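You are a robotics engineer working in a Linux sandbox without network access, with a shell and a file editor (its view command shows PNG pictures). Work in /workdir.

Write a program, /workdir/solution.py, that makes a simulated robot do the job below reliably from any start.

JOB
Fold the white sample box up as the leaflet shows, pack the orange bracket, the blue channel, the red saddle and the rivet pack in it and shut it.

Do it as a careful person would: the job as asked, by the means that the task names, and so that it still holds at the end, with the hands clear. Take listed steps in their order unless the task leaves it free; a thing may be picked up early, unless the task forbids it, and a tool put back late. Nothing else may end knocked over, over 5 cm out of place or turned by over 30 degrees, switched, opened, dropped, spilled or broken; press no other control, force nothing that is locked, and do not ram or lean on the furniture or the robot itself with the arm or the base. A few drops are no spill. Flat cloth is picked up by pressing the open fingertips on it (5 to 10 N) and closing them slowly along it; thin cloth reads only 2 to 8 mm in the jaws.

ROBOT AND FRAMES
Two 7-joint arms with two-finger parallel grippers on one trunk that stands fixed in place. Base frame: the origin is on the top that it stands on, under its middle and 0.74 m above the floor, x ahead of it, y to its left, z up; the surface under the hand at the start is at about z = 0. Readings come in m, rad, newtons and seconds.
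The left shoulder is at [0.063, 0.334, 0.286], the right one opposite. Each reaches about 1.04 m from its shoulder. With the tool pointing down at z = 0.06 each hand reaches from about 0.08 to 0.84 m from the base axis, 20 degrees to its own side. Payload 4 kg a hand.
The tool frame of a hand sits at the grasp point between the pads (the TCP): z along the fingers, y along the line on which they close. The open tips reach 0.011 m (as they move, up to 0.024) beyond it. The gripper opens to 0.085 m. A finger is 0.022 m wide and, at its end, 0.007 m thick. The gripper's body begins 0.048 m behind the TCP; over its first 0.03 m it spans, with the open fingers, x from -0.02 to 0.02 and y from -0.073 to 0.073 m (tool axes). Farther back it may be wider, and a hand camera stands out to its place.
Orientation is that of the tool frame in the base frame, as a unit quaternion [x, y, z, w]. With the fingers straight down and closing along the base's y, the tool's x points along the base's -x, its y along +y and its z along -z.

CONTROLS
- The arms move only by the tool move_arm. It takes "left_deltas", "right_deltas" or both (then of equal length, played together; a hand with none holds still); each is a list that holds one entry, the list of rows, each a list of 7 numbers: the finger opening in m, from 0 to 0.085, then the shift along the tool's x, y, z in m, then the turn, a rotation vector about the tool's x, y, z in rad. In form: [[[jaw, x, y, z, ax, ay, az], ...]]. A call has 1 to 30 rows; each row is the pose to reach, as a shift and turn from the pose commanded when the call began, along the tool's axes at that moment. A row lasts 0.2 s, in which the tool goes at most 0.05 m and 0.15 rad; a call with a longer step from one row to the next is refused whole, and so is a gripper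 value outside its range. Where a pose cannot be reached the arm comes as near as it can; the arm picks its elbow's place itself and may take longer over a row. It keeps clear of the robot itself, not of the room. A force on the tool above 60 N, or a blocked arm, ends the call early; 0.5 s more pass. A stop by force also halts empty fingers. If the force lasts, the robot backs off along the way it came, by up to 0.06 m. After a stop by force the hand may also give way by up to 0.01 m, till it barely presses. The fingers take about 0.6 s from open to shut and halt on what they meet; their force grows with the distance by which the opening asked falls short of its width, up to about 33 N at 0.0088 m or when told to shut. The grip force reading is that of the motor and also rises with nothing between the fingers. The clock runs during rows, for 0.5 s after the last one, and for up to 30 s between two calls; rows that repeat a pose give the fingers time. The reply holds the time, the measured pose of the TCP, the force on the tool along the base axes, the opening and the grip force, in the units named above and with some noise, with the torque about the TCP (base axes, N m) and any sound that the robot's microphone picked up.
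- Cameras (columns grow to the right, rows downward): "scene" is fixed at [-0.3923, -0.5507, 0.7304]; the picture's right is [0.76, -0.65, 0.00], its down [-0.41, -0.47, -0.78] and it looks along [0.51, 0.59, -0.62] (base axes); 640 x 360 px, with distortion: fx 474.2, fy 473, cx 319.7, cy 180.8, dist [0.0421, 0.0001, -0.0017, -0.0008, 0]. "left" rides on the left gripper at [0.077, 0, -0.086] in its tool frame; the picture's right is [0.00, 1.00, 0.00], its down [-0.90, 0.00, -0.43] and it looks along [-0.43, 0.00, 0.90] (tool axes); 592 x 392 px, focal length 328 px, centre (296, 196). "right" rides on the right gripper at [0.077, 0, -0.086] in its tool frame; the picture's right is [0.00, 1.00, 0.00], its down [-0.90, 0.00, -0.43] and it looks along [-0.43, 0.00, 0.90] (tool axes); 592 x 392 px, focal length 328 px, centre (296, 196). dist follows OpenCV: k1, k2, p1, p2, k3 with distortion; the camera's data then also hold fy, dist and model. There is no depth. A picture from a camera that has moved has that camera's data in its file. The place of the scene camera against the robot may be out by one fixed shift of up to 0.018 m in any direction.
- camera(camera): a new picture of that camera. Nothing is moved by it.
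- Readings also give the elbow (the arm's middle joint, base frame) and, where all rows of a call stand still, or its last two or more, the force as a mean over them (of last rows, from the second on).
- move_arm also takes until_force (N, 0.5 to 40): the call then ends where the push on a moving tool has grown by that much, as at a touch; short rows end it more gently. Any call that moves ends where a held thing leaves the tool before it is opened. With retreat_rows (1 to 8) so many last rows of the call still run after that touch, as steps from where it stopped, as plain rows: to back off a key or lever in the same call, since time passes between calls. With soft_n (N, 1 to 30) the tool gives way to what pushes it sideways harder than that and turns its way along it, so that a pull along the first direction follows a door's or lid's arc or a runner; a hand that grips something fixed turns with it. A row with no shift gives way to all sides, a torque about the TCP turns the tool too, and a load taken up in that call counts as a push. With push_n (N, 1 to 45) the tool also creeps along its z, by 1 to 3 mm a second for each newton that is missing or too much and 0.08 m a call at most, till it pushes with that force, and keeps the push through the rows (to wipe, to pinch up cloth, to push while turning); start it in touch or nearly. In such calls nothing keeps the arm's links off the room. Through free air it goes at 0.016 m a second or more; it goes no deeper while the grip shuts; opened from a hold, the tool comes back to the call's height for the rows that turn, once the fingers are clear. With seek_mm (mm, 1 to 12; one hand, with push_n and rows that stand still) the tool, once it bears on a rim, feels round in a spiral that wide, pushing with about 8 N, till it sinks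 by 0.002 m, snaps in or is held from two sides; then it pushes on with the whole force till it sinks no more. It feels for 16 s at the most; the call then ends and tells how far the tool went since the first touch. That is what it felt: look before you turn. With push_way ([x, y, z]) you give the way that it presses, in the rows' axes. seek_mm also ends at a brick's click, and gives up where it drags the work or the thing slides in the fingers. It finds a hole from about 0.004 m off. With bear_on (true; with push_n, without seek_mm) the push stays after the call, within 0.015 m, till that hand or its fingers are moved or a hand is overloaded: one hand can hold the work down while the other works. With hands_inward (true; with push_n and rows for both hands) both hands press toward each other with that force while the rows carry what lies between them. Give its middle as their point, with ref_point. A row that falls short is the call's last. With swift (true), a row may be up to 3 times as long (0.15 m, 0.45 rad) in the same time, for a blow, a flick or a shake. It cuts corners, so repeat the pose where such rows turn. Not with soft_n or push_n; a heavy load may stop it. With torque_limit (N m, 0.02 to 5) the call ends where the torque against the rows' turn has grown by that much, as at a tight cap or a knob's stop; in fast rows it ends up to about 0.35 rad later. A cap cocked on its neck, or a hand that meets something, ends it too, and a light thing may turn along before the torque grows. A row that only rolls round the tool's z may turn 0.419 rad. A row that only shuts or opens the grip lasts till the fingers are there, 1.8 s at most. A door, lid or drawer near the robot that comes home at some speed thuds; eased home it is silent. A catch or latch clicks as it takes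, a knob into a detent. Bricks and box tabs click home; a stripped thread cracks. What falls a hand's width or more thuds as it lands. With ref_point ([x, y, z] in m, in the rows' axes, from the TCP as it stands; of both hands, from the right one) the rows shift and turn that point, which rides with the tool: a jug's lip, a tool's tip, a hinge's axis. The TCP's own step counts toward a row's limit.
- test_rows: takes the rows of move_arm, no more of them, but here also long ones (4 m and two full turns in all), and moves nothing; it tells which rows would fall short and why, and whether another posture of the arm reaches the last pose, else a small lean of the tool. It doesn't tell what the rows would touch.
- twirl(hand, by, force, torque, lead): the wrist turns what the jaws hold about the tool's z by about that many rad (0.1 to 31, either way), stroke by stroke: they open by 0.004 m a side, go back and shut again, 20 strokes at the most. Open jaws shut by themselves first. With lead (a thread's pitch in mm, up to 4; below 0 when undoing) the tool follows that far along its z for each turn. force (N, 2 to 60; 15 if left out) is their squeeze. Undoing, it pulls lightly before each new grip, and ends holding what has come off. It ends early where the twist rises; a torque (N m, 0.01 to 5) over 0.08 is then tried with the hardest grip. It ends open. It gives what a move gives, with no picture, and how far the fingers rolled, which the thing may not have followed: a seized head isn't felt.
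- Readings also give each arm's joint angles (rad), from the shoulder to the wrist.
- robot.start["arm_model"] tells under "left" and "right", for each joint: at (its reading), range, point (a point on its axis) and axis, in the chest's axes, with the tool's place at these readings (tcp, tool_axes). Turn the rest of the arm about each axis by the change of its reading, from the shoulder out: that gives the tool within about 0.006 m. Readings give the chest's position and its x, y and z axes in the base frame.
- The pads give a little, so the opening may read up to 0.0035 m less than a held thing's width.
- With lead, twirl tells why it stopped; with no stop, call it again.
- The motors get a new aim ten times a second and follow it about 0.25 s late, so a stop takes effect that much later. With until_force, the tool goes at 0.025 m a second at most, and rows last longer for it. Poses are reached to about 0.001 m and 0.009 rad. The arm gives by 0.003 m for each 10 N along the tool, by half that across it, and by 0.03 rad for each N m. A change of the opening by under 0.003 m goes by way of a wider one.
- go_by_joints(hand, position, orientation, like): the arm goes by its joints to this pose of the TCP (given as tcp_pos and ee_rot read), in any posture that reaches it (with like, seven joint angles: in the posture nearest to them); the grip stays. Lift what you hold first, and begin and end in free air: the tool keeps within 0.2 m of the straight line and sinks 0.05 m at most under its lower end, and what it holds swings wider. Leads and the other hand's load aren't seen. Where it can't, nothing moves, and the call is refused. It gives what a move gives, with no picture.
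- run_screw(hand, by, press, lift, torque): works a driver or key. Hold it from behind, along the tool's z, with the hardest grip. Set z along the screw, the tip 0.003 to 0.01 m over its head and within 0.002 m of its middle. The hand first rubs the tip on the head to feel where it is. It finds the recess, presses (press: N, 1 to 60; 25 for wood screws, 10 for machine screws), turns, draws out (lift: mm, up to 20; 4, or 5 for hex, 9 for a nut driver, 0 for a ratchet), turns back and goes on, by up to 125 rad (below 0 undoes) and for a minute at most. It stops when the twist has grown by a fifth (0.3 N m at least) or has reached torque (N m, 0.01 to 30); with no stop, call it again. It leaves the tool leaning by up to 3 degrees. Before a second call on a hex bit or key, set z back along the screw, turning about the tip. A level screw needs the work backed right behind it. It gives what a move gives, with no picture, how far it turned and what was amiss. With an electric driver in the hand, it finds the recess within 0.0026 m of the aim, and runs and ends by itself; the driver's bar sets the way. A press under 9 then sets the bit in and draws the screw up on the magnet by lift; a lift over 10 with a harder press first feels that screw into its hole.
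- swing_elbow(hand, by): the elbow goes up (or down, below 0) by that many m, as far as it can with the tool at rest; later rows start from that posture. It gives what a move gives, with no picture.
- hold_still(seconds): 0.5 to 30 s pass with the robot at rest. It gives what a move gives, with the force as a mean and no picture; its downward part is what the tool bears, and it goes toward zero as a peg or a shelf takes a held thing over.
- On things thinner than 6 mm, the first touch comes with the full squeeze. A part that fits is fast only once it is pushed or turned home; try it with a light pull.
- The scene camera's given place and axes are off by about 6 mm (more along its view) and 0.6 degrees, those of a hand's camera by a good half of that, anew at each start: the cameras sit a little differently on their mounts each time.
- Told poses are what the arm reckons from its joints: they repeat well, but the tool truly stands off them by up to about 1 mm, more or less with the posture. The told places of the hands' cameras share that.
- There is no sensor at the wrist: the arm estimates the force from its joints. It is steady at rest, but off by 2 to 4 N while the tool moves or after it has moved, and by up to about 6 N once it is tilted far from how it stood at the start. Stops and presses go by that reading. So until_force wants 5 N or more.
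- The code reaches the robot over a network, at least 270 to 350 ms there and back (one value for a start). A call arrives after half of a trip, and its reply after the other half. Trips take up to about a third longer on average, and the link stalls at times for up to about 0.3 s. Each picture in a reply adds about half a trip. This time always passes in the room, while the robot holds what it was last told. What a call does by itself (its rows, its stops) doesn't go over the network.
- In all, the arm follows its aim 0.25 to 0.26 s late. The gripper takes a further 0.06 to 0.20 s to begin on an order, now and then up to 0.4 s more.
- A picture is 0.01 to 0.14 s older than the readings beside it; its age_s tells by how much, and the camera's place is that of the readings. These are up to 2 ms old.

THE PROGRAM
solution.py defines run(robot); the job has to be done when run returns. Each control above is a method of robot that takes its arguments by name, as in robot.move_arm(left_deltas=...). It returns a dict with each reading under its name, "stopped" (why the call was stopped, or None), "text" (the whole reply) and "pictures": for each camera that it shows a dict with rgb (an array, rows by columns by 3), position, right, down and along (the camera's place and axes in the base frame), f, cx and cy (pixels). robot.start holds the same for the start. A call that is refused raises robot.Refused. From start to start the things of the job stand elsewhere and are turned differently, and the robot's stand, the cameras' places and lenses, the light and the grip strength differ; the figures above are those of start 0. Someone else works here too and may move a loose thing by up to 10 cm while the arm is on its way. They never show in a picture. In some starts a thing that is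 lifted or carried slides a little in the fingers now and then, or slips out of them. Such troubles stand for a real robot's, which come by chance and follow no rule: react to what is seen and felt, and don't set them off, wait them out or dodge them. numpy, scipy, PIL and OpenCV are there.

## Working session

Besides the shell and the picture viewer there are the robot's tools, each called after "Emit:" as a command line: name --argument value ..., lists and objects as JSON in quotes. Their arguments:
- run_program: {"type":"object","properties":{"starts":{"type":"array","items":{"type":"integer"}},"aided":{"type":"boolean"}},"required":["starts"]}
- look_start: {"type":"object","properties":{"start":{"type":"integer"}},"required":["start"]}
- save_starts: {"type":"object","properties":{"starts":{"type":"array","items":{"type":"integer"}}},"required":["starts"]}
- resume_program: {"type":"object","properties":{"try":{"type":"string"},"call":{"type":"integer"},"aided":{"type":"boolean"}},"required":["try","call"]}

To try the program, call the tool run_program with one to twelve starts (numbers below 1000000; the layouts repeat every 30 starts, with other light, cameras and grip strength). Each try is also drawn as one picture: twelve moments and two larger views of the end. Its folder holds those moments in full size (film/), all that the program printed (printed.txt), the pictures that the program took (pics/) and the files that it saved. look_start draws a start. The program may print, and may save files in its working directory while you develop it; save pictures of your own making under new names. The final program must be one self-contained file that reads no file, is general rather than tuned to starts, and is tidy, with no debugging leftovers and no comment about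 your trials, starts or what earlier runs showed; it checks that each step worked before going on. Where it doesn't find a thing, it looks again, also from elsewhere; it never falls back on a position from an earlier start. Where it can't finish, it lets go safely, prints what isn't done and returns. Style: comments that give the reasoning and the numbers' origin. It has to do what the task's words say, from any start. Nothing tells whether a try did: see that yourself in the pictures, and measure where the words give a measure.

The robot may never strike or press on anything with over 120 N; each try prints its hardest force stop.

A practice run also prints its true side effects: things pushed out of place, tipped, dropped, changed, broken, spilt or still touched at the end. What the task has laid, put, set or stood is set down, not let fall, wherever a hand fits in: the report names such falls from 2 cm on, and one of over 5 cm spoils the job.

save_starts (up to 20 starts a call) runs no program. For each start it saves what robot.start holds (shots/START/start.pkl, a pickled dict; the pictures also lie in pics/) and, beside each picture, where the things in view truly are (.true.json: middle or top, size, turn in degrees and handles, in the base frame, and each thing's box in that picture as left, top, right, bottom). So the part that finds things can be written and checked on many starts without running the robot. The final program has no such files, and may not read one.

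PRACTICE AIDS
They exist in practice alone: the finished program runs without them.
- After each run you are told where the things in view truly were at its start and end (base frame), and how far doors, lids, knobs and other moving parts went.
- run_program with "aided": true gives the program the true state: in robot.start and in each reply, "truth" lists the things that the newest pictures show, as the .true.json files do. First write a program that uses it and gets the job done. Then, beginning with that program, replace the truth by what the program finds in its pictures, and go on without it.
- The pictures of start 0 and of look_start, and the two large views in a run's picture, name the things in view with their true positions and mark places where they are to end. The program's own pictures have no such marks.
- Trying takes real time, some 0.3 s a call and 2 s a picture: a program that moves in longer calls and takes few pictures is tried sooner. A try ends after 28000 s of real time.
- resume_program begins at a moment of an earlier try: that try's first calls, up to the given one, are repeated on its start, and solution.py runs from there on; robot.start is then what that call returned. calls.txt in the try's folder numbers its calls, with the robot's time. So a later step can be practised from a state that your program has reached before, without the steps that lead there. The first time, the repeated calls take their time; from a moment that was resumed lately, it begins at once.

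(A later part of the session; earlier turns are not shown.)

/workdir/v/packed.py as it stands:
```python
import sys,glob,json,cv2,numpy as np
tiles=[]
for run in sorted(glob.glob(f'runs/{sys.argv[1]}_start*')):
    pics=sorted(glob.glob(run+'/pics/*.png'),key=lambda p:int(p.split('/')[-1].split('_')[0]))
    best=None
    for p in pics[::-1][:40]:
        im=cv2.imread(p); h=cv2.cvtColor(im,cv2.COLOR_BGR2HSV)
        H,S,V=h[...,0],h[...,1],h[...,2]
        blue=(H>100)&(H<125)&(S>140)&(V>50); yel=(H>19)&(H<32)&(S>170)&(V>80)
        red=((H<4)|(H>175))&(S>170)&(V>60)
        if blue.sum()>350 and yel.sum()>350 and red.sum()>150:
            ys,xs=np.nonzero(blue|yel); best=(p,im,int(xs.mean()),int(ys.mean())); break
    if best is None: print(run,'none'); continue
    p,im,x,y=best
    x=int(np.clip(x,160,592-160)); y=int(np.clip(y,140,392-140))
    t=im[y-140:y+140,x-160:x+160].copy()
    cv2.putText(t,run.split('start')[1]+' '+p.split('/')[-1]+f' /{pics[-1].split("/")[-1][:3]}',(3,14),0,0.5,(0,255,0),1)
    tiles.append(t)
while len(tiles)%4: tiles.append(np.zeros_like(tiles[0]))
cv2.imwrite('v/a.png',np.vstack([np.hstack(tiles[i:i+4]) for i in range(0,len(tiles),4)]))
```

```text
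The box is folded, packed and shut.

start 115: the program ran to its end; ended at 1612 s after 542 calls; force stops 0; side effects: none; picture: runs/088_start115/film.png
truly, at the start (base frame, m): white sample box middle [0.123, 0.075, 0.002], turned -87.0 degrees; orange bracket middle [0.357, 0.292, 0.014], turned -89.0 degrees; white sample box inside top [0.125, 0.076, 0.003], turned -87.0 degrees; blue channel middle [0.231, 0.394, 0.012], turned -112.0 degrees; red saddle middle [0.089, -0.187, 0.012], turned 126.0 degrees; rivet pack middle [0.222, 0.293, 0.012], turned -109.0 degrees; leaflet middle [0.513, 0.169, 0.133], turned -92.0 degrees; white sample box lid flap middle [0.344, 0.089, 0.002], turned to 0.0 degrees (shut 90.0, open 0.0); white sample box lid middle [0.275, 0.085, 0.002], turned to -0.0 degrees (shut 90.0, open 0.0); white sample box right lid wing middle [0.284, -0.021, 0.002], turned to 0.0 degrees (shut 90.0, open 0.0); white sample box left lid wing middle [0.271, 0.191, 0.002], turned to 0.0 degrees (shut 90.0, open 0.0); white sample box back wall middle [0.202, 0.08, 0.002], turned to -0.0 degrees (shut 90.0, open 0.0); duct tape middle [0.54, 0.57, 0.024], turned -90.0 degrees; white sample box right back ear middle [0.208, -0.035, 0.002], turned to 0.0 degrees (shut 90.0, open 0.0); white sample box left back ear middle [0.194, 0.196, 0.002], turned to 0.0 degrees (shut 90.0, open 0.0); white sample box right side middle [0.13, -0.041, 0.002], turned to 0.0 degrees (shut 90.0, open 0.0)
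truly, at the end (base frame, m): white sample box inside top [0.22, -0.082, 0.003], turned 15.0 degrees; leaflet middle [0.513, 0.169, 0.133], turned -92.0 degrees; white sample box wall top middle [0.234, -0.138, 0.041], turned to 87.8 degrees (shut 90.0, open 0.0); white sample box front wall middle [0.235, -0.141, 0.021], turned to 89.2 degrees (shut 90.0, open 0.0); white sample box inner wall middle [0.233, -0.135, 0.022], turned to 91.2 degrees (shut 90.0, open 0.0); white sample box lid flap middle [0.232, -0.131, 0.021], turned to 87.2 degrees (shut 90.0, open 0.0); white sample box right lid wing middle [0.308, -0.057, 0.024], turned to 91.2 degrees (shut 90.0, open 0.0); white sample box right side middle [0.314, -0.059, 0.021], turned to 89.3 degrees (shut 90.0, open 0.0); white sample box lid middle [0.219, -0.079, 0.038], turned to 92.8 degrees (shut 90.0, open 0.0); white sample box back wall middle [0.205, -0.027, 0.021], turned to 89.5 degrees (shut 90.0, open 0.0); white sample box left lid wing middle [0.13, -0.104, 0.024], turned to 90.7 degrees (shut 90.0, open 0.0); white sample box left side middle [0.127, -0.109, 0.021], turned to 89.2 degrees (shut 90.0, open 0.0)
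truly, parts that move: white sample box lid flap turns from 90 (shut) to 0 (open) degrees: 0 at the start, 0 to 108.7 on the way, 87.2 at the end; white sample box lid turns from 90 (shut) to 0 (open) degrees: -0 at the start, -0.2 to 92.8 on the way, 92.8 at the end; white sample box right lid wing turns from 90 (shut) to 0 (open) degrees: 0 at the start, -0.2 to 160.4 on the way, 91.2 at the end; white sample box left lid wing turns from 90 (shut) to 0 (open) degrees: 0 at the start, 0 to 159.4 on the way, 90.7 at the end; white sample box back wall turns from 90 (shut) to 0 (open) degrees: -0 at the start, -0.5 to 90.7 on the way, 89.5 at the end; white sample box right back ear turns from 90 (shut) to 0 (open) degrees: 0 at the start, -38 to 149.6 on the way, 89.5 at the end; white sample box left back ear turns from 90 (shut) to 0 (open) degrees: 0 at the start, -36.6 to 157 on the way, 89.4 at the end; white sample box right side turns from 90 (shut) to 0 (open) degrees: 0 at the start, 0 to 148.8 on the way, 89.3 at the end
The box is folded, packed and shut.

start 116: the program ran to its end; ended at 1753 s after 595 calls; force stops 0; side effects: none; picture: runs/088_start116/film.png
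truly, at the start (base frame, m): white sample box middle [0.2, 0.111, 0.002], turned 99.0 degrees; orange bracket middle [0.14, -0.119, 0.014], turned -83.0 degrees; white sample box inside top [0.198, 0.111, 0.003], turned 99.0 degrees; blue channel middle [0.035, -0.215, 0.012], turned 18.0 degrees; red saddle middle [0.264, 0.354, 0.012], turned 155.0 degrees; rivet pack middle [0.019, -0.102, 0.012], turned 72.0 degrees; white sample box left front ear middle [0.297, 0.009, 0.002], turned to 0.0 degrees (shut 90.0, open 0.0); white sample box left side middle [0.219, -0.004, 0.002], turned to 0.0 degrees (shut 90.0, open 0.0); white sample box right front ear middle [0.261, 0.238, 0.002], turned to 0.0 degrees (shut 90.0, open 0.0); white sample box inner wall middle [0.323, 0.13, 0.002], turned to 0.0 degrees (shut 90.0, open 0.0); white sample box wall top middle [0.301, 0.127, 0.002], turned to -0.0 degrees (shut 90.0, open 0.0); white sample box front wall middle [0.278, 0.123, 0.002], turned to -0.0 degrees (shut 90.0, open 0.0); white sample box left back ear middle [0.141, -0.016, 0.002], turned to 0.0 degrees (shut 90.0, open 0.0); white sample box right side middle [0.182, 0.226, 0.002], turned to 0.0 degrees (shut 90.0, open 0.0); white sample box back wall middle [0.122, 0.098, 0.002], turned to -0.0 degrees (shut 90.0, open 0.0); white sample box left lid wing middle [0.064, -0.018, 0.002], turned to 0.0 degrees (shut 90.0, open 0.0)
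truly, at the end (base frame, m): white sample box inside top [0.219, -0.081, 0.003], turned 15.0 degrees; white sample box wall top middle [0.234, -0.137, 0.041], turned to 85.4 degrees (shut 90.0, open 0.0); white sample box front wall middle [0.235, -0.141, 0.021], turned to 89.2 degrees (shut 90.0, open 0.0); white sample box inner wall middle [0.233, -0.134, 0.022], turned to 93.5 degrees (shut 90.0, open 0.0); white sample box lid flap middle [0.232, -0.13, 0.021], turned to 87.2 degrees (shut 90.0, open 0.0); white sample box right lid wing middle [0.307, -0.056, 0.024], turned to 91.3 degrees (shut 90.0, open 0.0); white sample box right side middle [0.313, -0.058, 0.021], turned to 89.5 degrees (shut 90.0, open 0.0); white sample box lid middle [0.218, -0.078, 0.039], turned to 92.8 degrees (shut 90.0, open 0.0); white sample box back wall middle [0.204, -0.026, 0.021], turned to 89.3 degrees (shut 90.0, open 0.0); white sample box left side middle [0.126, -0.108, 0.021], turned to 89.2 degrees (shut 90.0, open 0.0)
truly, parts that move: white sample box left front ear turns from 90 (shut) to 0 (open) degrees: 0 at the start, -36.5 to 147.2 on the way, 89.5 at the end; white sample box left side turns from 90 (shut) to 0 (open) degrees: 0 at the start, 0 to 148.4 on the way, 89.2 at the end; white sample box right front ear turns from 90 (shut) to 0 (open) degrees: 0 at the start, -37.4 to 156.9 on the way, 89.5 at the end; white sample box inner wall turns from 90 (shut) to 0 (open) degrees: 0 at the start, -1.4 to 110.5 on the way, 93.5 at the end; white sample box wall top turns from 90 (shut) to 0 (open) degrees: -0 at the start, -0.6 to 87.6 on the way, 85.4 at the end; white sample box front wall turns from 90 (shut) to 0 (open) degrees: -0 at the start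, -0.1 to 90.6 on the way, 89.2 at the end; white sample box left back ear turns from 90 (shut) to 0 (open) degrees: 0 at the start, -36.5 to 158 on the way, 89.4 at the end; white sample box right side turns from 90 (shut) to 0 (open) degrees: 0 at the start, -0.1 to 149.5 on the way, 89.5 at the end
Trouble: the front wall does not stay up
The box is folded, packed and shut.

start 117: the program ran to its end; ended at 1485 s after 548 calls; force stops 0; side effects: none; picture: runs/088_start117/film.png
truly, at the start (base frame, m): white sample box middle [0.137, -0.097, 0.002], turned -83.0 degrees; white sample box inside top [0.138, -0.097, 0.003], turned -83.0 degrees; blue channel middle [0.212, 0.181, 0.012], turned 109.0 degrees; red saddle middle [0.171, -0.338, 0.012], turned 178.0 degrees; rivet pack middle [0.177, 0.108, 0.012], turned 14.0 degrees; leaflet middle [0.501, -0.024, 0.133], turned -96.0 degrees; white sample box right lid wing middle [0.304, -0.182, 0.002], turned to 0.0 degrees (shut 90.0, open 0.0); white sample box lid flap middle [0.356, -0.068, 0.002], turned to 0.0 degrees (shut 90.0, open 0.0); white sample box lid middle [0.288, -0.077, 0.002], turned to -0.0 degrees (shut 90.0, open 0.0); white sample box left lid wing middle [0.276, 0.028, 0.002], turned to 0.0 degrees (shut 90.0, open 0.0); duct tape middle [0.54, 0.37, 0.024], turned -90.0 degrees; white sample box right back ear middle [0.229, -0.202, 0.002], turned to 0.0 degrees (shut 90.0, open 0.0); white sample box left back ear middle [0.199, 0.028, 0.002], turned to 0.0 degrees (shut 90.0, open 0.0); white sample box back wall middle [0.215, -0.087, 0.002], turned to -0.0 degrees (shut 90.0, open 0.0)
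truly, at the end (base frame, m): white sample box inside top [0.219, -0.082, 0.003], turned 15.0 degrees; white sample box wall top middle [0.234, -0.138, 0.041], turned to 86.7 degrees (shut 90.0, open 0.0); leaflet middle [0.501, -0.024, 0.133], turned -96.0 degrees; white sample box front wall middle [0.235, -0.141, 0.021], turned to 89.2 degrees (shut 90.0, open 0.0); white sample box inner wall middle [0.233, -0.134, 0.022], turned to 92.3 degrees (shut 90.0, open 0.0); white sample box lid flap middle [0.232, -0.13, 0.022], turned to 87.3 degrees (shut 90.0, open 0.0); white sample box right lid wing middle [0.308, -0.057, 0.025], turned to 90.1 degrees (shut 90.0, open 0.0); white sample box right side middle [0.313, -0.059, 0.021], turned to 89.5 degrees (shut 90.0, open 0.0); white sample box lid middle [0.218, -0.078, 0.039], turned to 92.7 degrees (shut 90.0, open 0.0); white sample box back wall middle [0.205, -0.026, 0.021], turned to 89.2 degrees (shut 90.0, open 0.0); white sample box left side middle [0.126, -0.108, 0.021], turned to 89.1 degrees (shut 90.0, open 0.0)
truly, parts that move: white sample box right lid wing turns from 90 (shut) to 0 (open) degrees: 0 at the start, 0 to 158.2 on the way, 90.1 at the end; white sample box lid flap turns from 90 (shut) to 0 (open) degrees: 0 at the start, 0 to 106.6 on the way, 87.3 at the end; white sample box lid turns from 90 (shut) to 0 (open) degrees: -0 at the start, -0.1 to 92.7 on the way, 92.7 at the end; white sample box left lid wing turns from 90 (shut) to 0 (open) degrees: 0 at the start, 0 to 159.2 on the way, 90.5 at the end; white sample box right back ear turns from 90 (shut) to 0 (open) degrees: 0 at the start, -38.9 to 151.1 on the way, 89.4 at the end; white sample box left back ear turns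 from 90 (shut) to 0 (open) degrees: 0 at the start, -39.9 to 156.4 on the way, 89.4 at the end; white sample box back wall turns from 90 (shut) to 0 (open) degrees: -0 at the start, -0.4 to 90.7 on the way, 89.2 at the end; white sample box left side turns from 90 (shut) to 0 (open) degrees: 0 at the start, -0.1 to 148.9 on the way, 89.1 at the end
Broke off a try: stopped in row 7 (right hand): the held thing left the tool; the commanded pose is now the measured one
The box is folded, packed and shut.

start 118: the program ran to its end; ended at 1381 s after 505 calls; force stops 0; side effects: none; picture: runs/088_start118/film.png
truly, at the start (base frame, m): white sample box middle [0.168, 0.119, 0.002], turned 101.0 degrees; orange bracket middle [0.172, -0.196, 0.014], turned 100.0 degrees; white sample box inside top [0.166, 0.118, 0.003], turned 101.0 degrees; blue channel middle [0.194, -0.077, 0.012], turned 142.0 degrees; red saddle middle [0.155, 0.316, 0.012], turned 87.0 degrees; rivet pack middle [0.065, -0.177, 0.012], turned 23.0 degrees; white sample box inner wall middle [0.29, 0.143, 0.002], turned to 0.0 degrees (shut 90.0, open 0.0); white sample box wall top middle [0.268, 0.138, 0.002], turned to -0.0 degrees (shut 90.0, open 0.0); white sample box right front ear middle [0.224, 0.248, 0.002], turned to 0.0 degrees (shut 90.0, open 0.0); white sample box front wall middle [0.245, 0.134, 0.002], turned to -0.0 degrees (shut 90.0, open 0.0); white sample box left front ear middle [0.269, 0.02, 0.002], turned to 0.0 degrees (shut 90.0, open 0.0); white sample box right side middle [0.145, 0.233, 0.002], turned to 0.0 degrees (shut 90.0, open 0.0); white sample box left side middle [0.19, 0.005, 0.002], turned to 0.0 degrees (shut 90.0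, open 0.0); white sample box right back ear middle [0.069, 0.217, 0.002], turned to 0.0 degrees (shut 90.0, open 0.0); white sample box back wall middle [0.09, 0.103, 0.002], turned to -0.0 degrees (shut 90.0, open 0.0)
truly, at the end (base frame, m): white sample box inside top [0.22, -0.082, 0.003], turned 15.0 degrees; white sample box wall top middle [0.235, -0.138, 0.041], turned to 85.9 degrees (shut 90.0, open 0.0); white sample box front wall middle [0.236, -0.141, 0.021], turned to 89.2 degrees (shut 90.0, open 0.0); white sample box inner wall middle [0.234, -0.134, 0.022], turned to 93.0 degrees (shut 90.0, open 0.0); white sample box lid flap middle [0.233, -0.131, 0.022], turned to 87.5 degrees (shut 90.0, open 0.0); white sample box right lid wing middle [0.308, -0.057, 0.025], turned to 90.9 degrees (shut 90.0, open 0.0); white sample box right side middle [0.313, -0.059, 0.021], turned to 89.6 degrees (shut 90.0, open 0.0); white sample box lid middle [0.219, -0.079, 0.039], turned to 92.5 degrees (shut 90.0, open 0.0); white sample box back wall middle [0.205, -0.027, 0.021], turned to 89.4 degrees (shut 90.0, open 0.0); white sample box left side middle [0.127, -0.109, 0.021], turned to 89.1 degrees (shut 90.0, open 0.0)
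truly, parts that move: white sample box inner wall turns from 90 (shut) to 0 (open) degrees: 0 at the start, 0 to 110.6 on the way, 93 at the end; white sample box wall top turns from 90 (shut) to 0 (open) degrees: -0 at the start, -0 to 88.4 on the way, 85.9 at the end; white sample box right front ear turns from 90 (shut) to 0 (open) degrees: 0 at the start, -36.4 to 155.4 on the way, 89.5 at the end; white sample box front wall turns from 90 (shut) to 0 (open) degrees: -0 at the start, -0 to 90.6 on the way, 89.2 at the end; white sample box left front ear turns from 90 (shut) to 0 (open) degrees: 0 at the start, -35.8 to 150 on the way, 89.5 at the end; white sample box right side turns from 90 (shut) to 0 (open) degrees: 0 at the start, -0.1 to 148.4 on the way, 89.6 at the end; white sample box left side turns from 90 (shut) to 0 (open) degrees: 0 at the start, 0 to 148.2 on the way, 89.1 at the end; white sample box right back ear turns from 90 (shut) to 0 (open) degrees: 0 at the start, -36.4 to 156.7 on the way, 89.5 at the end
Broke off a try: stopped in row 7 (right hand): the held thing left the tool; the commanded pose is now the measured one
The box is folded, packed and shut.

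start 119: the program ran to its end; ended at 1464 s after 537 calls; force stops 0; side effects: none; picture: runs/088_start119/film.png
truly, at the start (base frame, m): white sample box middle [0.199, 0.146, 0.002], turned 79.0 degrees; orange bracket middle [0.278, -0.088, 0.014], turned 64.0 degrees; white sample box inside top [0.197, 0.146, 0.003], turned 79.0 degrees; blue channel middle [0.12, -0.19, 0.012], turned -25.0 degrees; red saddle middle [0.208, 0.313, 0.012], turned 157.0 degrees; rivet pack middle [0.124, -0.078, 0.012], turned 35.0 degrees; white sample box left front ear middle [0.256, 0.017, 0.002], turned to 0.0 degrees (shut 90.0, open 0.0); white sample box inner wall middle [0.321, 0.123, 0.002], turned to 0.0 degrees (shut 90.0, open 0.0); white sample box right front ear middle [0.299, 0.245, 0.002], turned to 0.0 degrees (shut 90.0, open 0.0); white sample box wall top middle [0.299, 0.127, 0.002], turned to 0.0 degrees (shut 90.0, open 0.0); white sample box front wall middle [0.276, 0.131, 0.002], turned to -0.0 degrees (shut 90.0, open 0.0); white sample box left side middle [0.178, 0.031, 0.002], turned to 0.0 degrees (shut 90.0, open 0.0); white sample box right side middle [0.22, 0.26, 0.002], turned to -0.0 degrees (shut 90.0, open 0.0); white sample box right back ear middle [0.143, 0.274, 0.002], turned to 0.0 degrees (shut 90.0, open 0.0); white sample box left back ear middle [0.101, 0.046, 0.002], turned to 0.0 degrees (shut 90.0, open 0.0)
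truly, at the end (base frame, m): white sample box inside top [0.219, -0.083, 0.003], turned 15.0 degrees; white sample box wall top middle [0.234, -0.139, 0.041], turned to 89.6 degrees (shut 90.0, open 0.0); white sample box front wall middle [0.235, -0.142, 0.021], turned to 89.2 degrees (shut 90.0, open 0.0); white sample box inner wall middle [0.233, -0.135, 0.021], turned to 89.3 degrees (shut 90.0, open 0.0); white sample box right lid wing middle [0.308, -0.058, 0.024], turned to 90.6 degrees (shut 90.0, open 0.0); white sample box lid flap middle [0.232, -0.132, 0.02], turned to 87.2 degrees (shut 90.0, open 0.0); white sample box right side middle [0.313, -0.06, 0.021], turned to 89.3 degrees (shut 90.0, open 0.0); white sample box lid middle [0.218, -0.079, 0.038], turned to 92.9 degrees (shut 90.0, open 0.0); white sample box back wall middle [0.205, -0.027, 0.021], turned to 89.7 degrees (shut 90.0, open 0.0); white sample box left side middle [0.126, -0.109, 0.021], turned to 89.3 degrees (shut 90.0, open 0.0)
truly, parts that move: white sample box left front ear turns from 90 (shut) to 0 (open) degrees: 0 at the start, -35.3 to 149.1 on the way, 89.5 at the end; white sample box inner wall turns from 90 (shut) to 0 (open) degrees: 0 at the start, 0 to 109 on the way, 89.3 at the end; white sample box right front ear turns from 90 (shut) to 0 (open) degrees: 0 at the start, -38.6 to 157.1 on the way, 89.5 at the end; white sample box wall top turns from 90 (shut) to 0 (open) degrees: 0 at the start, -0.1 to 91.9 on the way, 89.6 at the end; white sample box front wall turns from 90 (shut) to 0 (open) degrees: -0 at the start, -0 to 90.6 on the way, 89.2 at the end; white sample box left side turns from 90 (shut) to 0 (open) degrees: 0 at the start, 0 to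 148.8 on the way, 89.3 at the end; white sample box right side turns from 90 (shut) to 0 (open) degrees: -0 at the start, -0 to 149.7 on the way, 89.3 at the end; white sample box right back ear turns from 90 (shut) to 0 (open) degrees: 0 at the start, -38.5 to 155.4 on the way, 89.5 at the end
The box is folded, packed and shut.

start 120: the program ran to its end; ended at 1679 s after 582 calls; force stops 0; side effects: none; picture: runs/088_start120/film.png
truly, at the start (base frame, m): white sample box middle [0.117, -0.159, 0.002], turned -102.0 degrees; orange bracket middle [0.004, 0.17, 0.014], turned 27.0 degrees; white sample box inside top [0.118, -0.159, 0.003], turned -102.0 degrees; blue channel middle [0.179, 0.088, 0.012], turned -112.0 degrees; red saddle middle [0.191, -0.323, 0.012], turned 115.0 degrees; rivet pack middle [0.395, 0.046, 0.012], turned -180.0 degrees; leaflet middle [0.485, -0.218, 0.133], turned -98.0 degrees; white sample box lid flap middle [0.334, -0.204, 0.002], turned to 0.0 degrees (shut 90.0, open 0.0); white sample box right lid wing middle [0.247, -0.294, 0.002], turned to 0.0 degrees (shut 90.0, open 0.0); white sample box lid middle [0.266, -0.19, 0.002], turned to -0.0 degrees (shut 90.0, open 0.0); white sample box right back ear middle [0.17, -0.288, 0.002], turned to 0.0 degrees (shut 90.0, open 0.0); white sample box left lid wing middle [0.29, -0.086, 0.002], turned to 0.0 degrees (shut 90.0, open 0.0); white sample box back wall middle [0.194, -0.175, 0.002], turned to -0.0 degrees (shut 90.0, open 0.0)
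truly, at the end (base frame, m): white sample box inside top [0.219, -0.083, 0.003], turned 15.0 degrees; leaflet middle [0.485, -0.218, 0.133], turned -98.0 degrees; white sample box wall top middle [0.234, -0.139, 0.041], turned to 84.7 degrees (shut 90.0, open 0.0); white sample box front wall middle [0.235, -0.142, 0.021], turned to 89.2 degrees (shut 90.0, open 0.0); white sample box inner wall middle [0.233, -0.135, 0.022], turned to 94.2 degrees (shut 90.0, open 0.0); white sample box lid flap middle [0.232, -0.132, 0.022], turned to 87.8 degrees (shut 90.0, open 0.0); white sample box right lid wing middle [0.308, -0.058, 0.025], turned to 91.1 degrees (shut 90.0, open 0.0); white sample box right side middle [0.313, -0.06, 0.021], turned to 89.5 degrees (shut 90.0, open 0.0); white sample box lid middle [0.218, -0.08, 0.039], turned to 92.3 degrees (shut 90.0, open 0.0); white sample box back wall middle [0.205, -0.028, 0.021], turned to 89.6 degrees (shut 90.0, open 0.0); duct tape middle [0.54, 0.37, 0.024], turned -90.0 degrees; white sample box left lid wing middle [0.13, -0.105, 0.025], turned to 91.1 degrees (shut 90.0, open 0.0); white sample box left side middle [0.126, -0.11, 0.021], turned to 89.1 degrees (shut 90.0, open 0.0)
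truly, parts that move: white sample box lid flap turns from 90 (shut) to 0 (open) degrees: 0 at the start, 0 to 109.7 on the way, 87.8 at the end; white sample box right lid wing turns from 90 (shut) to 0 (open) degrees: 0 at the start, 0 to 160.1 on the way, 91.1 at the end; white sample box lid turns from 90 (shut) to 0 (open) degrees: -0 at the start, -0.1 to 92.3 on the way, 92.3 at the end; white sample box right back ear turns from 90 (shut) to 0 (open) degrees: 0 at the start, -38.9 to 150.4 on the way, 89.5 at the end; white sample box left lid wing turns from 90 (shut) to 0 (open) degrees: 0 at the start, 0 to 160.2 on the way, 91.1 at the end; white sample box back wall turns from 90 (shut) to 0 (open) degrees: -0 at the start, -0.2 to 90.7 on the way, 89.6 at the end; white sample box left back ear turns from 90 (shut) to 0 (open) degrees: 0 at the start, -33.7 to 156.4 on the way, 89.5 at the end; white sample box left side turns from 90 (shut) to 0 (open) degrees: 0 at the start, 0 to 147.8 on the way, 89.1 at the end
The box is folded, packed and shut.

start 121: the program ran to its end; ended at 1413 s after 506 calls; force stops 0; side effects: none; picture: runs/088_start121/film.png
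truly, at the start (base frame, m): white sample box middle [0.209, -0.003, 0.002], turned 103.0 degrees; orange bracket middle [0.211, -0.196, 0.014], turned 158.0 degrees; white sample box inside top [0.208, -0.003, 0.003], turned 103.0 degrees; blue channel middle [0.173, -0.286, 0.012], turned 67.0 degrees; red saddle middle [0.079, 0.241, 0.012], turned 128.0 degrees; rivet pack middle [0.002, -0.183, 0.012], turned -165.0 degrees; white sample box inner wall middle [0.33, 0.025, 0.002], turned to 0.0 degrees (shut 90.0, open 0.0); white sample box wall top middle [0.309, 0.02, 0.002], turned to -0.0 degrees (shut 90.0, open 0.0); white sample box front wall middle [0.286, 0.015, 0.002], turned to -0.0 degrees (shut 90.0, open 0.0); white sample box left front ear middle [0.313, -0.098, 0.002], turned to 0.0 degrees (shut 90.0, open 0.0); white sample box left side middle [0.235, -0.116, 0.002], turned to 0.0 degrees (shut 90.0, open 0.0); white sample box right front ear middle [0.262, 0.128, 0.002], turned to 0.0 degrees (shut 90.0, open 0.0); white sample box right side middle [0.184, 0.111, 0.002], turned to 0.0 degrees (shut 90.0, open 0.0); white sample box back wall middle [0.133, -0.02, 0.002], turned to -0.0 degrees (shut 90.0, open 0.0); white sample box left back ear middle [0.159, -0.133, 0.002], turned to 0.0 degrees (shut 90.0, open 0.0); white sample box right back ear middle [0.108, 0.093, 0.002], turned to 0.0 degrees (shut 90.0, open 0.0)
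truly, at the end (base frame, m): white sample box inside top [0.219, -0.083, 0.003], turned 15.0 degrees; white sample box wall top middle [0.234, -0.139, 0.041], turned to 88.3 degrees (shut 90.0, open 0.0); white sample box front wall middle [0.235, -0.142, 0.021], turned to 89.2 degrees (shut 90.0, open 0.0); white sample box inner wall middle [0.233, -0.135, 0.022], turned to 90.6 degrees (shut 90.0, open 0.0); white sample box lid flap middle [0.232, -0.131, 0.022], turned to 87.4 degrees (shut 90.0, open 0.0); white sample box right lid wing middle [0.307, -0.057, 0.025], turned to 91.1 degrees (shut 90.0, open 0.0); white sample box right side middle [0.313, -0.059, 0.021], turned to 89.3 degrees (shut 90.0, open 0.0); white sample box lid middle [0.218, -0.079, 0.039], turned to 92.5 degrees (shut 90.0, open 0.0); white sample box back wall middle [0.204, -0.027, 0.021], turned to 89.3 degrees (shut 90.0, open 0.0); white sample box left side middle [0.126, -0.11, 0.021], turned to 89.1 degrees (shut 90.0, open 0.0)
truly, parts that move: white sample box inner wall turns from 90 (shut) to 0 (open) degrees: 0 at the start, -1.4 to 109 on the way, 90.6 at the end; white sample box wall top turns from 90 (shut) to 0 (open) degrees: -0 at the start, -0 to 90.4 on the way, 88.3 at the end; white sample box front wall turns from 90 (shut) to 0 (open) degrees: -0 at the start, -0 to 90.6 on the way, 89.2 at the end; white sample box left front ear turns from 90 (shut) to 0 (open) degrees: 0 at the start, -38.1 to 149.8 on the way, 89.5 at the end; white sample box left side turns from 90 (shut) to 0 (open) degrees: 0 at the start, 0 to 148.5 on the way, 89.1 at the end; white sample box right front ear turns from 90 (shut) to 0 (open) degrees: 0 at the start, -41.4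 to 156.9 on the way, 89.5 at the end; white sample box right side turns from 90 (shut) to 0 (open) degrees: 0 at the start, -0.1 to 150.5 on the way, 89.3 at the end; white sample box back wall turns from 90 (shut) to 0 (open) degrees: -0 at the start, -0.2 to 90.7 on the way, 89.3 at the end
Broke off a try: stopped in row 7 (left hand): the held thing left the tool; the commanded pose is now the measured one
The box is folded, packed and shut.

start 122: the program ran to its end; ended at 1668 s after 627 calls; force stops 0; side effects: none; picture: runs/088_start122/film.png
truly, at the start (base frame, m): white sample box middle [0.146, 0.003, 0.002], turned -99.0 degrees; orange bracket middle [0.21, 0.19, 0.014], turned -136.0 degrees; blue channel middle [0.113, 0.235, 0.012], turned 169.0 degrees; red saddle middle [0.057, -0.198, 0.012], turned 125.0 degrees; rivet pack middle [0.313, 0.19, 0.012], turned 73.0 degrees; leaflet middle [0.497, 0.099, 0.133], turned -93.0 degrees; white sample box lid flap middle [0.364, -0.032, 0.002], turned to 0.0 degrees (shut 90.0, open 0.0); white sample box lid middle [0.296, -0.021, 0.002], turned to -0.0 degrees (shut 90.0, open 0.0); white sample box left lid wing middle [0.315, 0.084, 0.002], turned to 0.0 degrees (shut 90.0, open 0.0); duct tape middle [0.54, 0.47, 0.024], turned -90.0 degrees; white sample box back wall middle [0.224, -0.009, 0.002], turned to -0.0 degrees (shut 90.0, open 0.0); white sample box left back ear middle [0.241, 0.105, 0.002], turned to 0.0 degrees (shut 90.0, open 0.0); white sample box right lid wing middle [0.282, -0.126, 0.002], turned to 0.0 degrees (shut 90.0, open 0.0); white sample box left side middle [0.164, 0.118, 0.002], turned to 0.0 degrees (shut 90.0, open 0.0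); white sample box right side middle [0.127, -0.111, 0.002], turned to 0.0 degrees (shut 90.0, open 0.0); white sample box front wall middle [0.068, 0.016, 0.002], turned to -0.0 degrees (shut 90.0, open 0.0)
truly, at the end (base frame, m): white sample box middle [0.22, -0.086, 0.002], turned 15.0 degrees; white sample box inside top [0.22, -0.084, 0.003], turned 15.0 degrees; leaflet middle [0.497, 0.099, 0.133], turned -93.0 degrees; white sample box wall top middle [0.234, -0.14, 0.041], turned to 84.6 degrees (shut 90.0, open 0.0); white sample box lid flap middle [0.232, -0.132, 0.027], turned to 86.7 degrees (shut 90.0, open 0.0); white sample box front wall middle [0.235, -0.143, 0.021], turned to 89.2 degrees (shut 90.0, open 0.0); white sample box right lid wing middle [0.308, -0.058, 0.027], turned to 90.7 degrees (shut 90.0, open 0.0); white sample box inner wall middle [0.233, -0.136, 0.022], turned to 94.3 degrees (shut 90.0, open 0.0); white sample box right side middle [0.314, -0.061, 0.021], turned to 89.3 degrees (shut 90.0, open 0.0); white sample box lid middle [0.218, -0.079, 0.042], turned to 92.2 degrees (shut 90.0, open 0.0); white sample box right back ear middle [0.278, -0.013, 0.021], turned to 89.2 degrees (shut 90.0, open 0.0); white sample box back wall middle [0.205, -0.027, 0.021], turned to 86.6 degrees (shut 90.0, open 0.0); white sample box left side middle [0.126, -0.11, 0.021], turned to 89.2 degrees (shut 90.0, open 0.0); duct tape middle [0.54, 0.47, 0.024], turned -90.0 degrees
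truly, parts that move: white sample box lid flap turns from 90 (shut) to 0 (open) degrees: 0 at the start, 0 to 109.9 on the way, 86.7 at the end; white sample box lid turns from 90 (shut) to 0 (open) degrees: -0 at the start, -0.1 to 92.2 on the way, 92.2 at the end; white sample box left lid wing turns from 90 (shut) to 0 (open) degrees: 0 at the start, 0 to 159.9 on the way, 90.9 at the end; white sample box back wall turns from 90 (shut) to 0 (open) degrees: -0 at the start, -0.6 to 90.7 on the way, 86.6 at the end; white sample box left back ear turns from 90 (shut) to 0 (open) degrees: 0 at the start, -41.1 to 158.5 on the way, 89.2 at the end; white sample box right lid wing turns from 90 (shut) to 0 (open) degrees: 0 at the start, 0 to 159.8 on the way, 90.7 at the end; white sample box left side turns from 90 (shut) to 0 (open) degrees: 0 at the start, 0 to 150.5 on the way, 89.2 at the end; white sample box right side turns from 90 (shut) to 0 (open) degrees: 0 at the start, -0.1 to 149.5 on the way, 89.3 at the end
Broke off a try: stopped in row 8 (left hand): the held thing left the tool; the commanded pose is now the measured one
Broke off a try: stopped in row 8 (right hand): the held thing left the tool; the commanded pose is now the measured one
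The box is folded, packed and shut.

start 123: the program ran to its end; ended at 1151 s after 417 calls; force stops 0; side effects: none; picture: runs/088_start123/film.png
truly, at the start (base frame, m): white sample box middle [0.256, -0.02, 0.002], turned 83.0 degrees; orange bracket middle [0.185, -0.377, 0.014], turned -85.0 degrees; white sample box inside top [0.254, -0.02, 0.003], turned 83.0 degrees; blue channel middle [0.055, -0.24, 0.012], turned -5.0 degrees; red saddle middle [0.158, 0.201, 0.012], turned -139.0 degrees; rivet pack middle [0.336, -0.237, 0.012], turned 158.0 degrees; white sample box inner wall middle [0.379, -0.036, 0.002], turned to 0.0 degrees (shut 90.0, open 0.0); white sample box wall top middle [0.357, -0.033, 0.002], turned to -0.0 degrees (shut 90.0, open 0.0); white sample box front wall middle [0.334, -0.03, 0.002], turned to -0.0 degrees (shut 90.0, open 0.0); white sample box right front ear middle [0.35, 0.084, 0.002], turned to 0.0 degrees (shut 90.0, open 0.0); white sample box left front ear middle [0.32, -0.145, 0.002], turned to 0.0 degrees (shut 90.0, open 0.0); white sample box right side middle [0.271, 0.095, 0.002], turned to 0.0 degrees (shut 90.0, open 0.0); white sample box left side middle [0.241, -0.135, 0.002], turned to 0.0 degrees (shut 90.0, open 0.0); white sample box back wall middle [0.178, -0.01, 0.002], turned to -0.0 degrees (shut 90.0, open 0.0); white sample box right back ear middle [0.193, 0.105, 0.002], turned to 0.0 degrees (shut 90.0, open 0.0); white sample box left back ear middle [0.163, -0.125, 0.002], turned to 0.0 degrees (shut 90.0, open 0.0)
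truly, at the end (base frame, m): white sample box inside top [0.219, -0.083, 0.003], turned 15.0 degrees; white sample box wall top middle [0.234, -0.139, 0.041], turned to 87.0 degrees (shut 90.0, open 0.0); white sample box front wall middle [0.235, -0.142, 0.021], turned to 89.2 degrees (shut 90.0, open 0.0); white sample box inner wall middle [0.233, -0.135, 0.022], turned to 91.9 degrees (shut 90.0, open 0.0); white sample box lid flap middle [0.232, -0.132, 0.022], turned to 87.5 degrees (shut 90.0, open 0.0); white sample box right lid wing middle [0.307, -0.058, 0.025], turned to 90.8 degrees (shut 90.0, open 0.0); white sample box right side middle [0.313, -0.06, 0.021], turned to 89.2 degrees (shut 90.0, open 0.0); white sample box lid middle [0.218, -0.079, 0.039], turned to 92.5 degrees (shut 90.0, open 0.0); white sample box back wall middle [0.204, -0.027, 0.021], turned to 89.4 degrees (shut 90.0, open 0.0); white sample box left side middle [0.126, -0.109, 0.021], turned to 89.1 degrees (shut 90.0, open 0.0)
truly, parts that move: white sample box inner wall turns from 90 (shut) to 0 (open) degrees: 0 at the start, 0 to 125.6 on the way, 91.9 at the end; white sample box wall top turns from 90 (shut) to 0 (open) degrees: -0 at the start, -0 to 89.9 on the way, 87 at the end; white sample box front wall turns from 90 (shut) to 0 (open) degrees: -0 at the start, -0 to 90.7 on the way, 89.2 at the end; white sample box right front ear turns from 90 (shut) to 0 (open) degrees: 0 at the start, -36 to 154.6 on the way, 89.5 at the end; white sample box left front ear turns from 90 (shut) to 0 (open) degrees: 0 at the start, -39.3 to 151.5 on the way, 89.5 at the end; white sample box right side turns from 90 (shut) to 0 (open) degrees: 0 at the start, 0 to 148.4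 on the way, 89.2 at the end; white sample box left side turns from 90 (shut) to 0 (open) degrees: 0 at the start, 0 to 149.9 on the way, 89.1 at the end; white sample box back wall turns from 90 (shut) to 0 (open) degrees: -0 at the start, -0.6 to 90.7 on the way, 89.4 at the end
The box is folded, packed and shut.
```

```bash
cd /workdir && python3 v/packed.py 088
```

```text
(no output)
```

View /workdir/v/a.png

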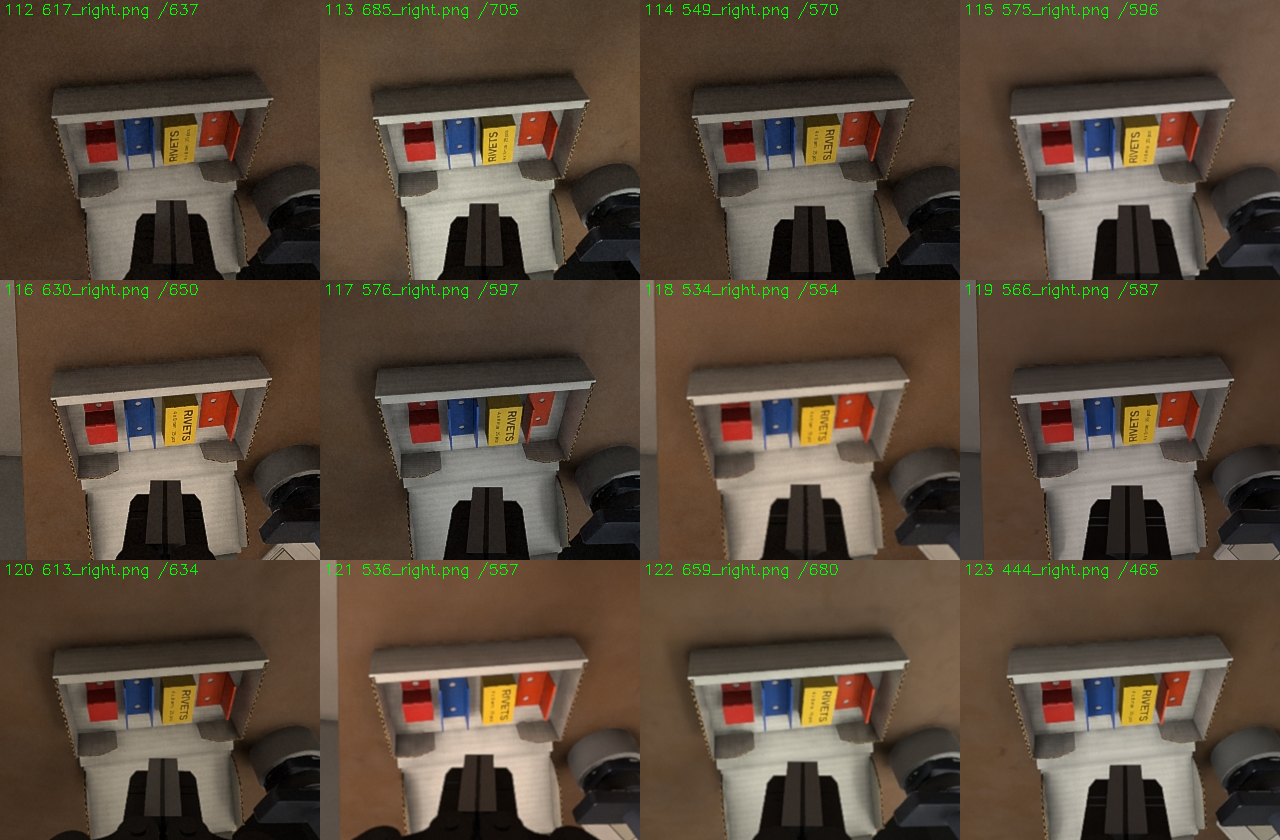

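```bash
cd /workdir && ls runs/088_start122/pics | tail -14 | grep png; tail -32 runs/088_start122/calls.txt; python3 - <<'E'
import glob,cv2,numpy as np
rows=[]
for s in (122,120):
    run=f'runs/088_start{s}'
    pics=sorted(glob.glob(run+'/pics/*.png'),key=lambda p:int(p.split('/')[-1].split('_')[0]))[-4:]
    ims=[cv2.resize(cv2.imread(p),(444,294)) for p in pics]
    rows.append(np.hstack(ims))
cv2.imwrite('v/a.png',np.vstack(rows))
E
```

```text
659_right.png
672_left.png
673_right.png
677_left.png
678_right.png
679_left.png
680_right.png
596 1581.0 s camera
597 1583.2 s move_arm
598 1592.2 s go_by_joints
599 1599.1 s go_by_joints
600 1599.4 s camera
601 1599.9 s camera
602 1603.6 s move_arm
603 1604.6 s move_arm
604 1611.4 s move_arm
605 1613.0 s move_arm
606 1615.2 s move_arm
607 1616.6 s move_arm
608 1619.6 s move_arm
609 1622.0 s move_arm
610 1624.0 s move_arm
611 1625.2 s move_arm
612 1627.4 s move_arm
613 1629.6 s move_arm
614 1629.9 s camera
615 1630.4 s camera
616 1642.6 s go_by_joints
617 1646.2 s go_by_joints
618 1646.5 s camera
619 1647.0 s camera
620 1656.0 s camera
621 1656.5 s camera
622 1658.4 s move_arm
623 1659.5 s move_arm
624 1661.0 s move_arm
625 1662.6 s move_arm
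626 1665.7 s go_by_joints
627 1668.0 s go_by_joints
```

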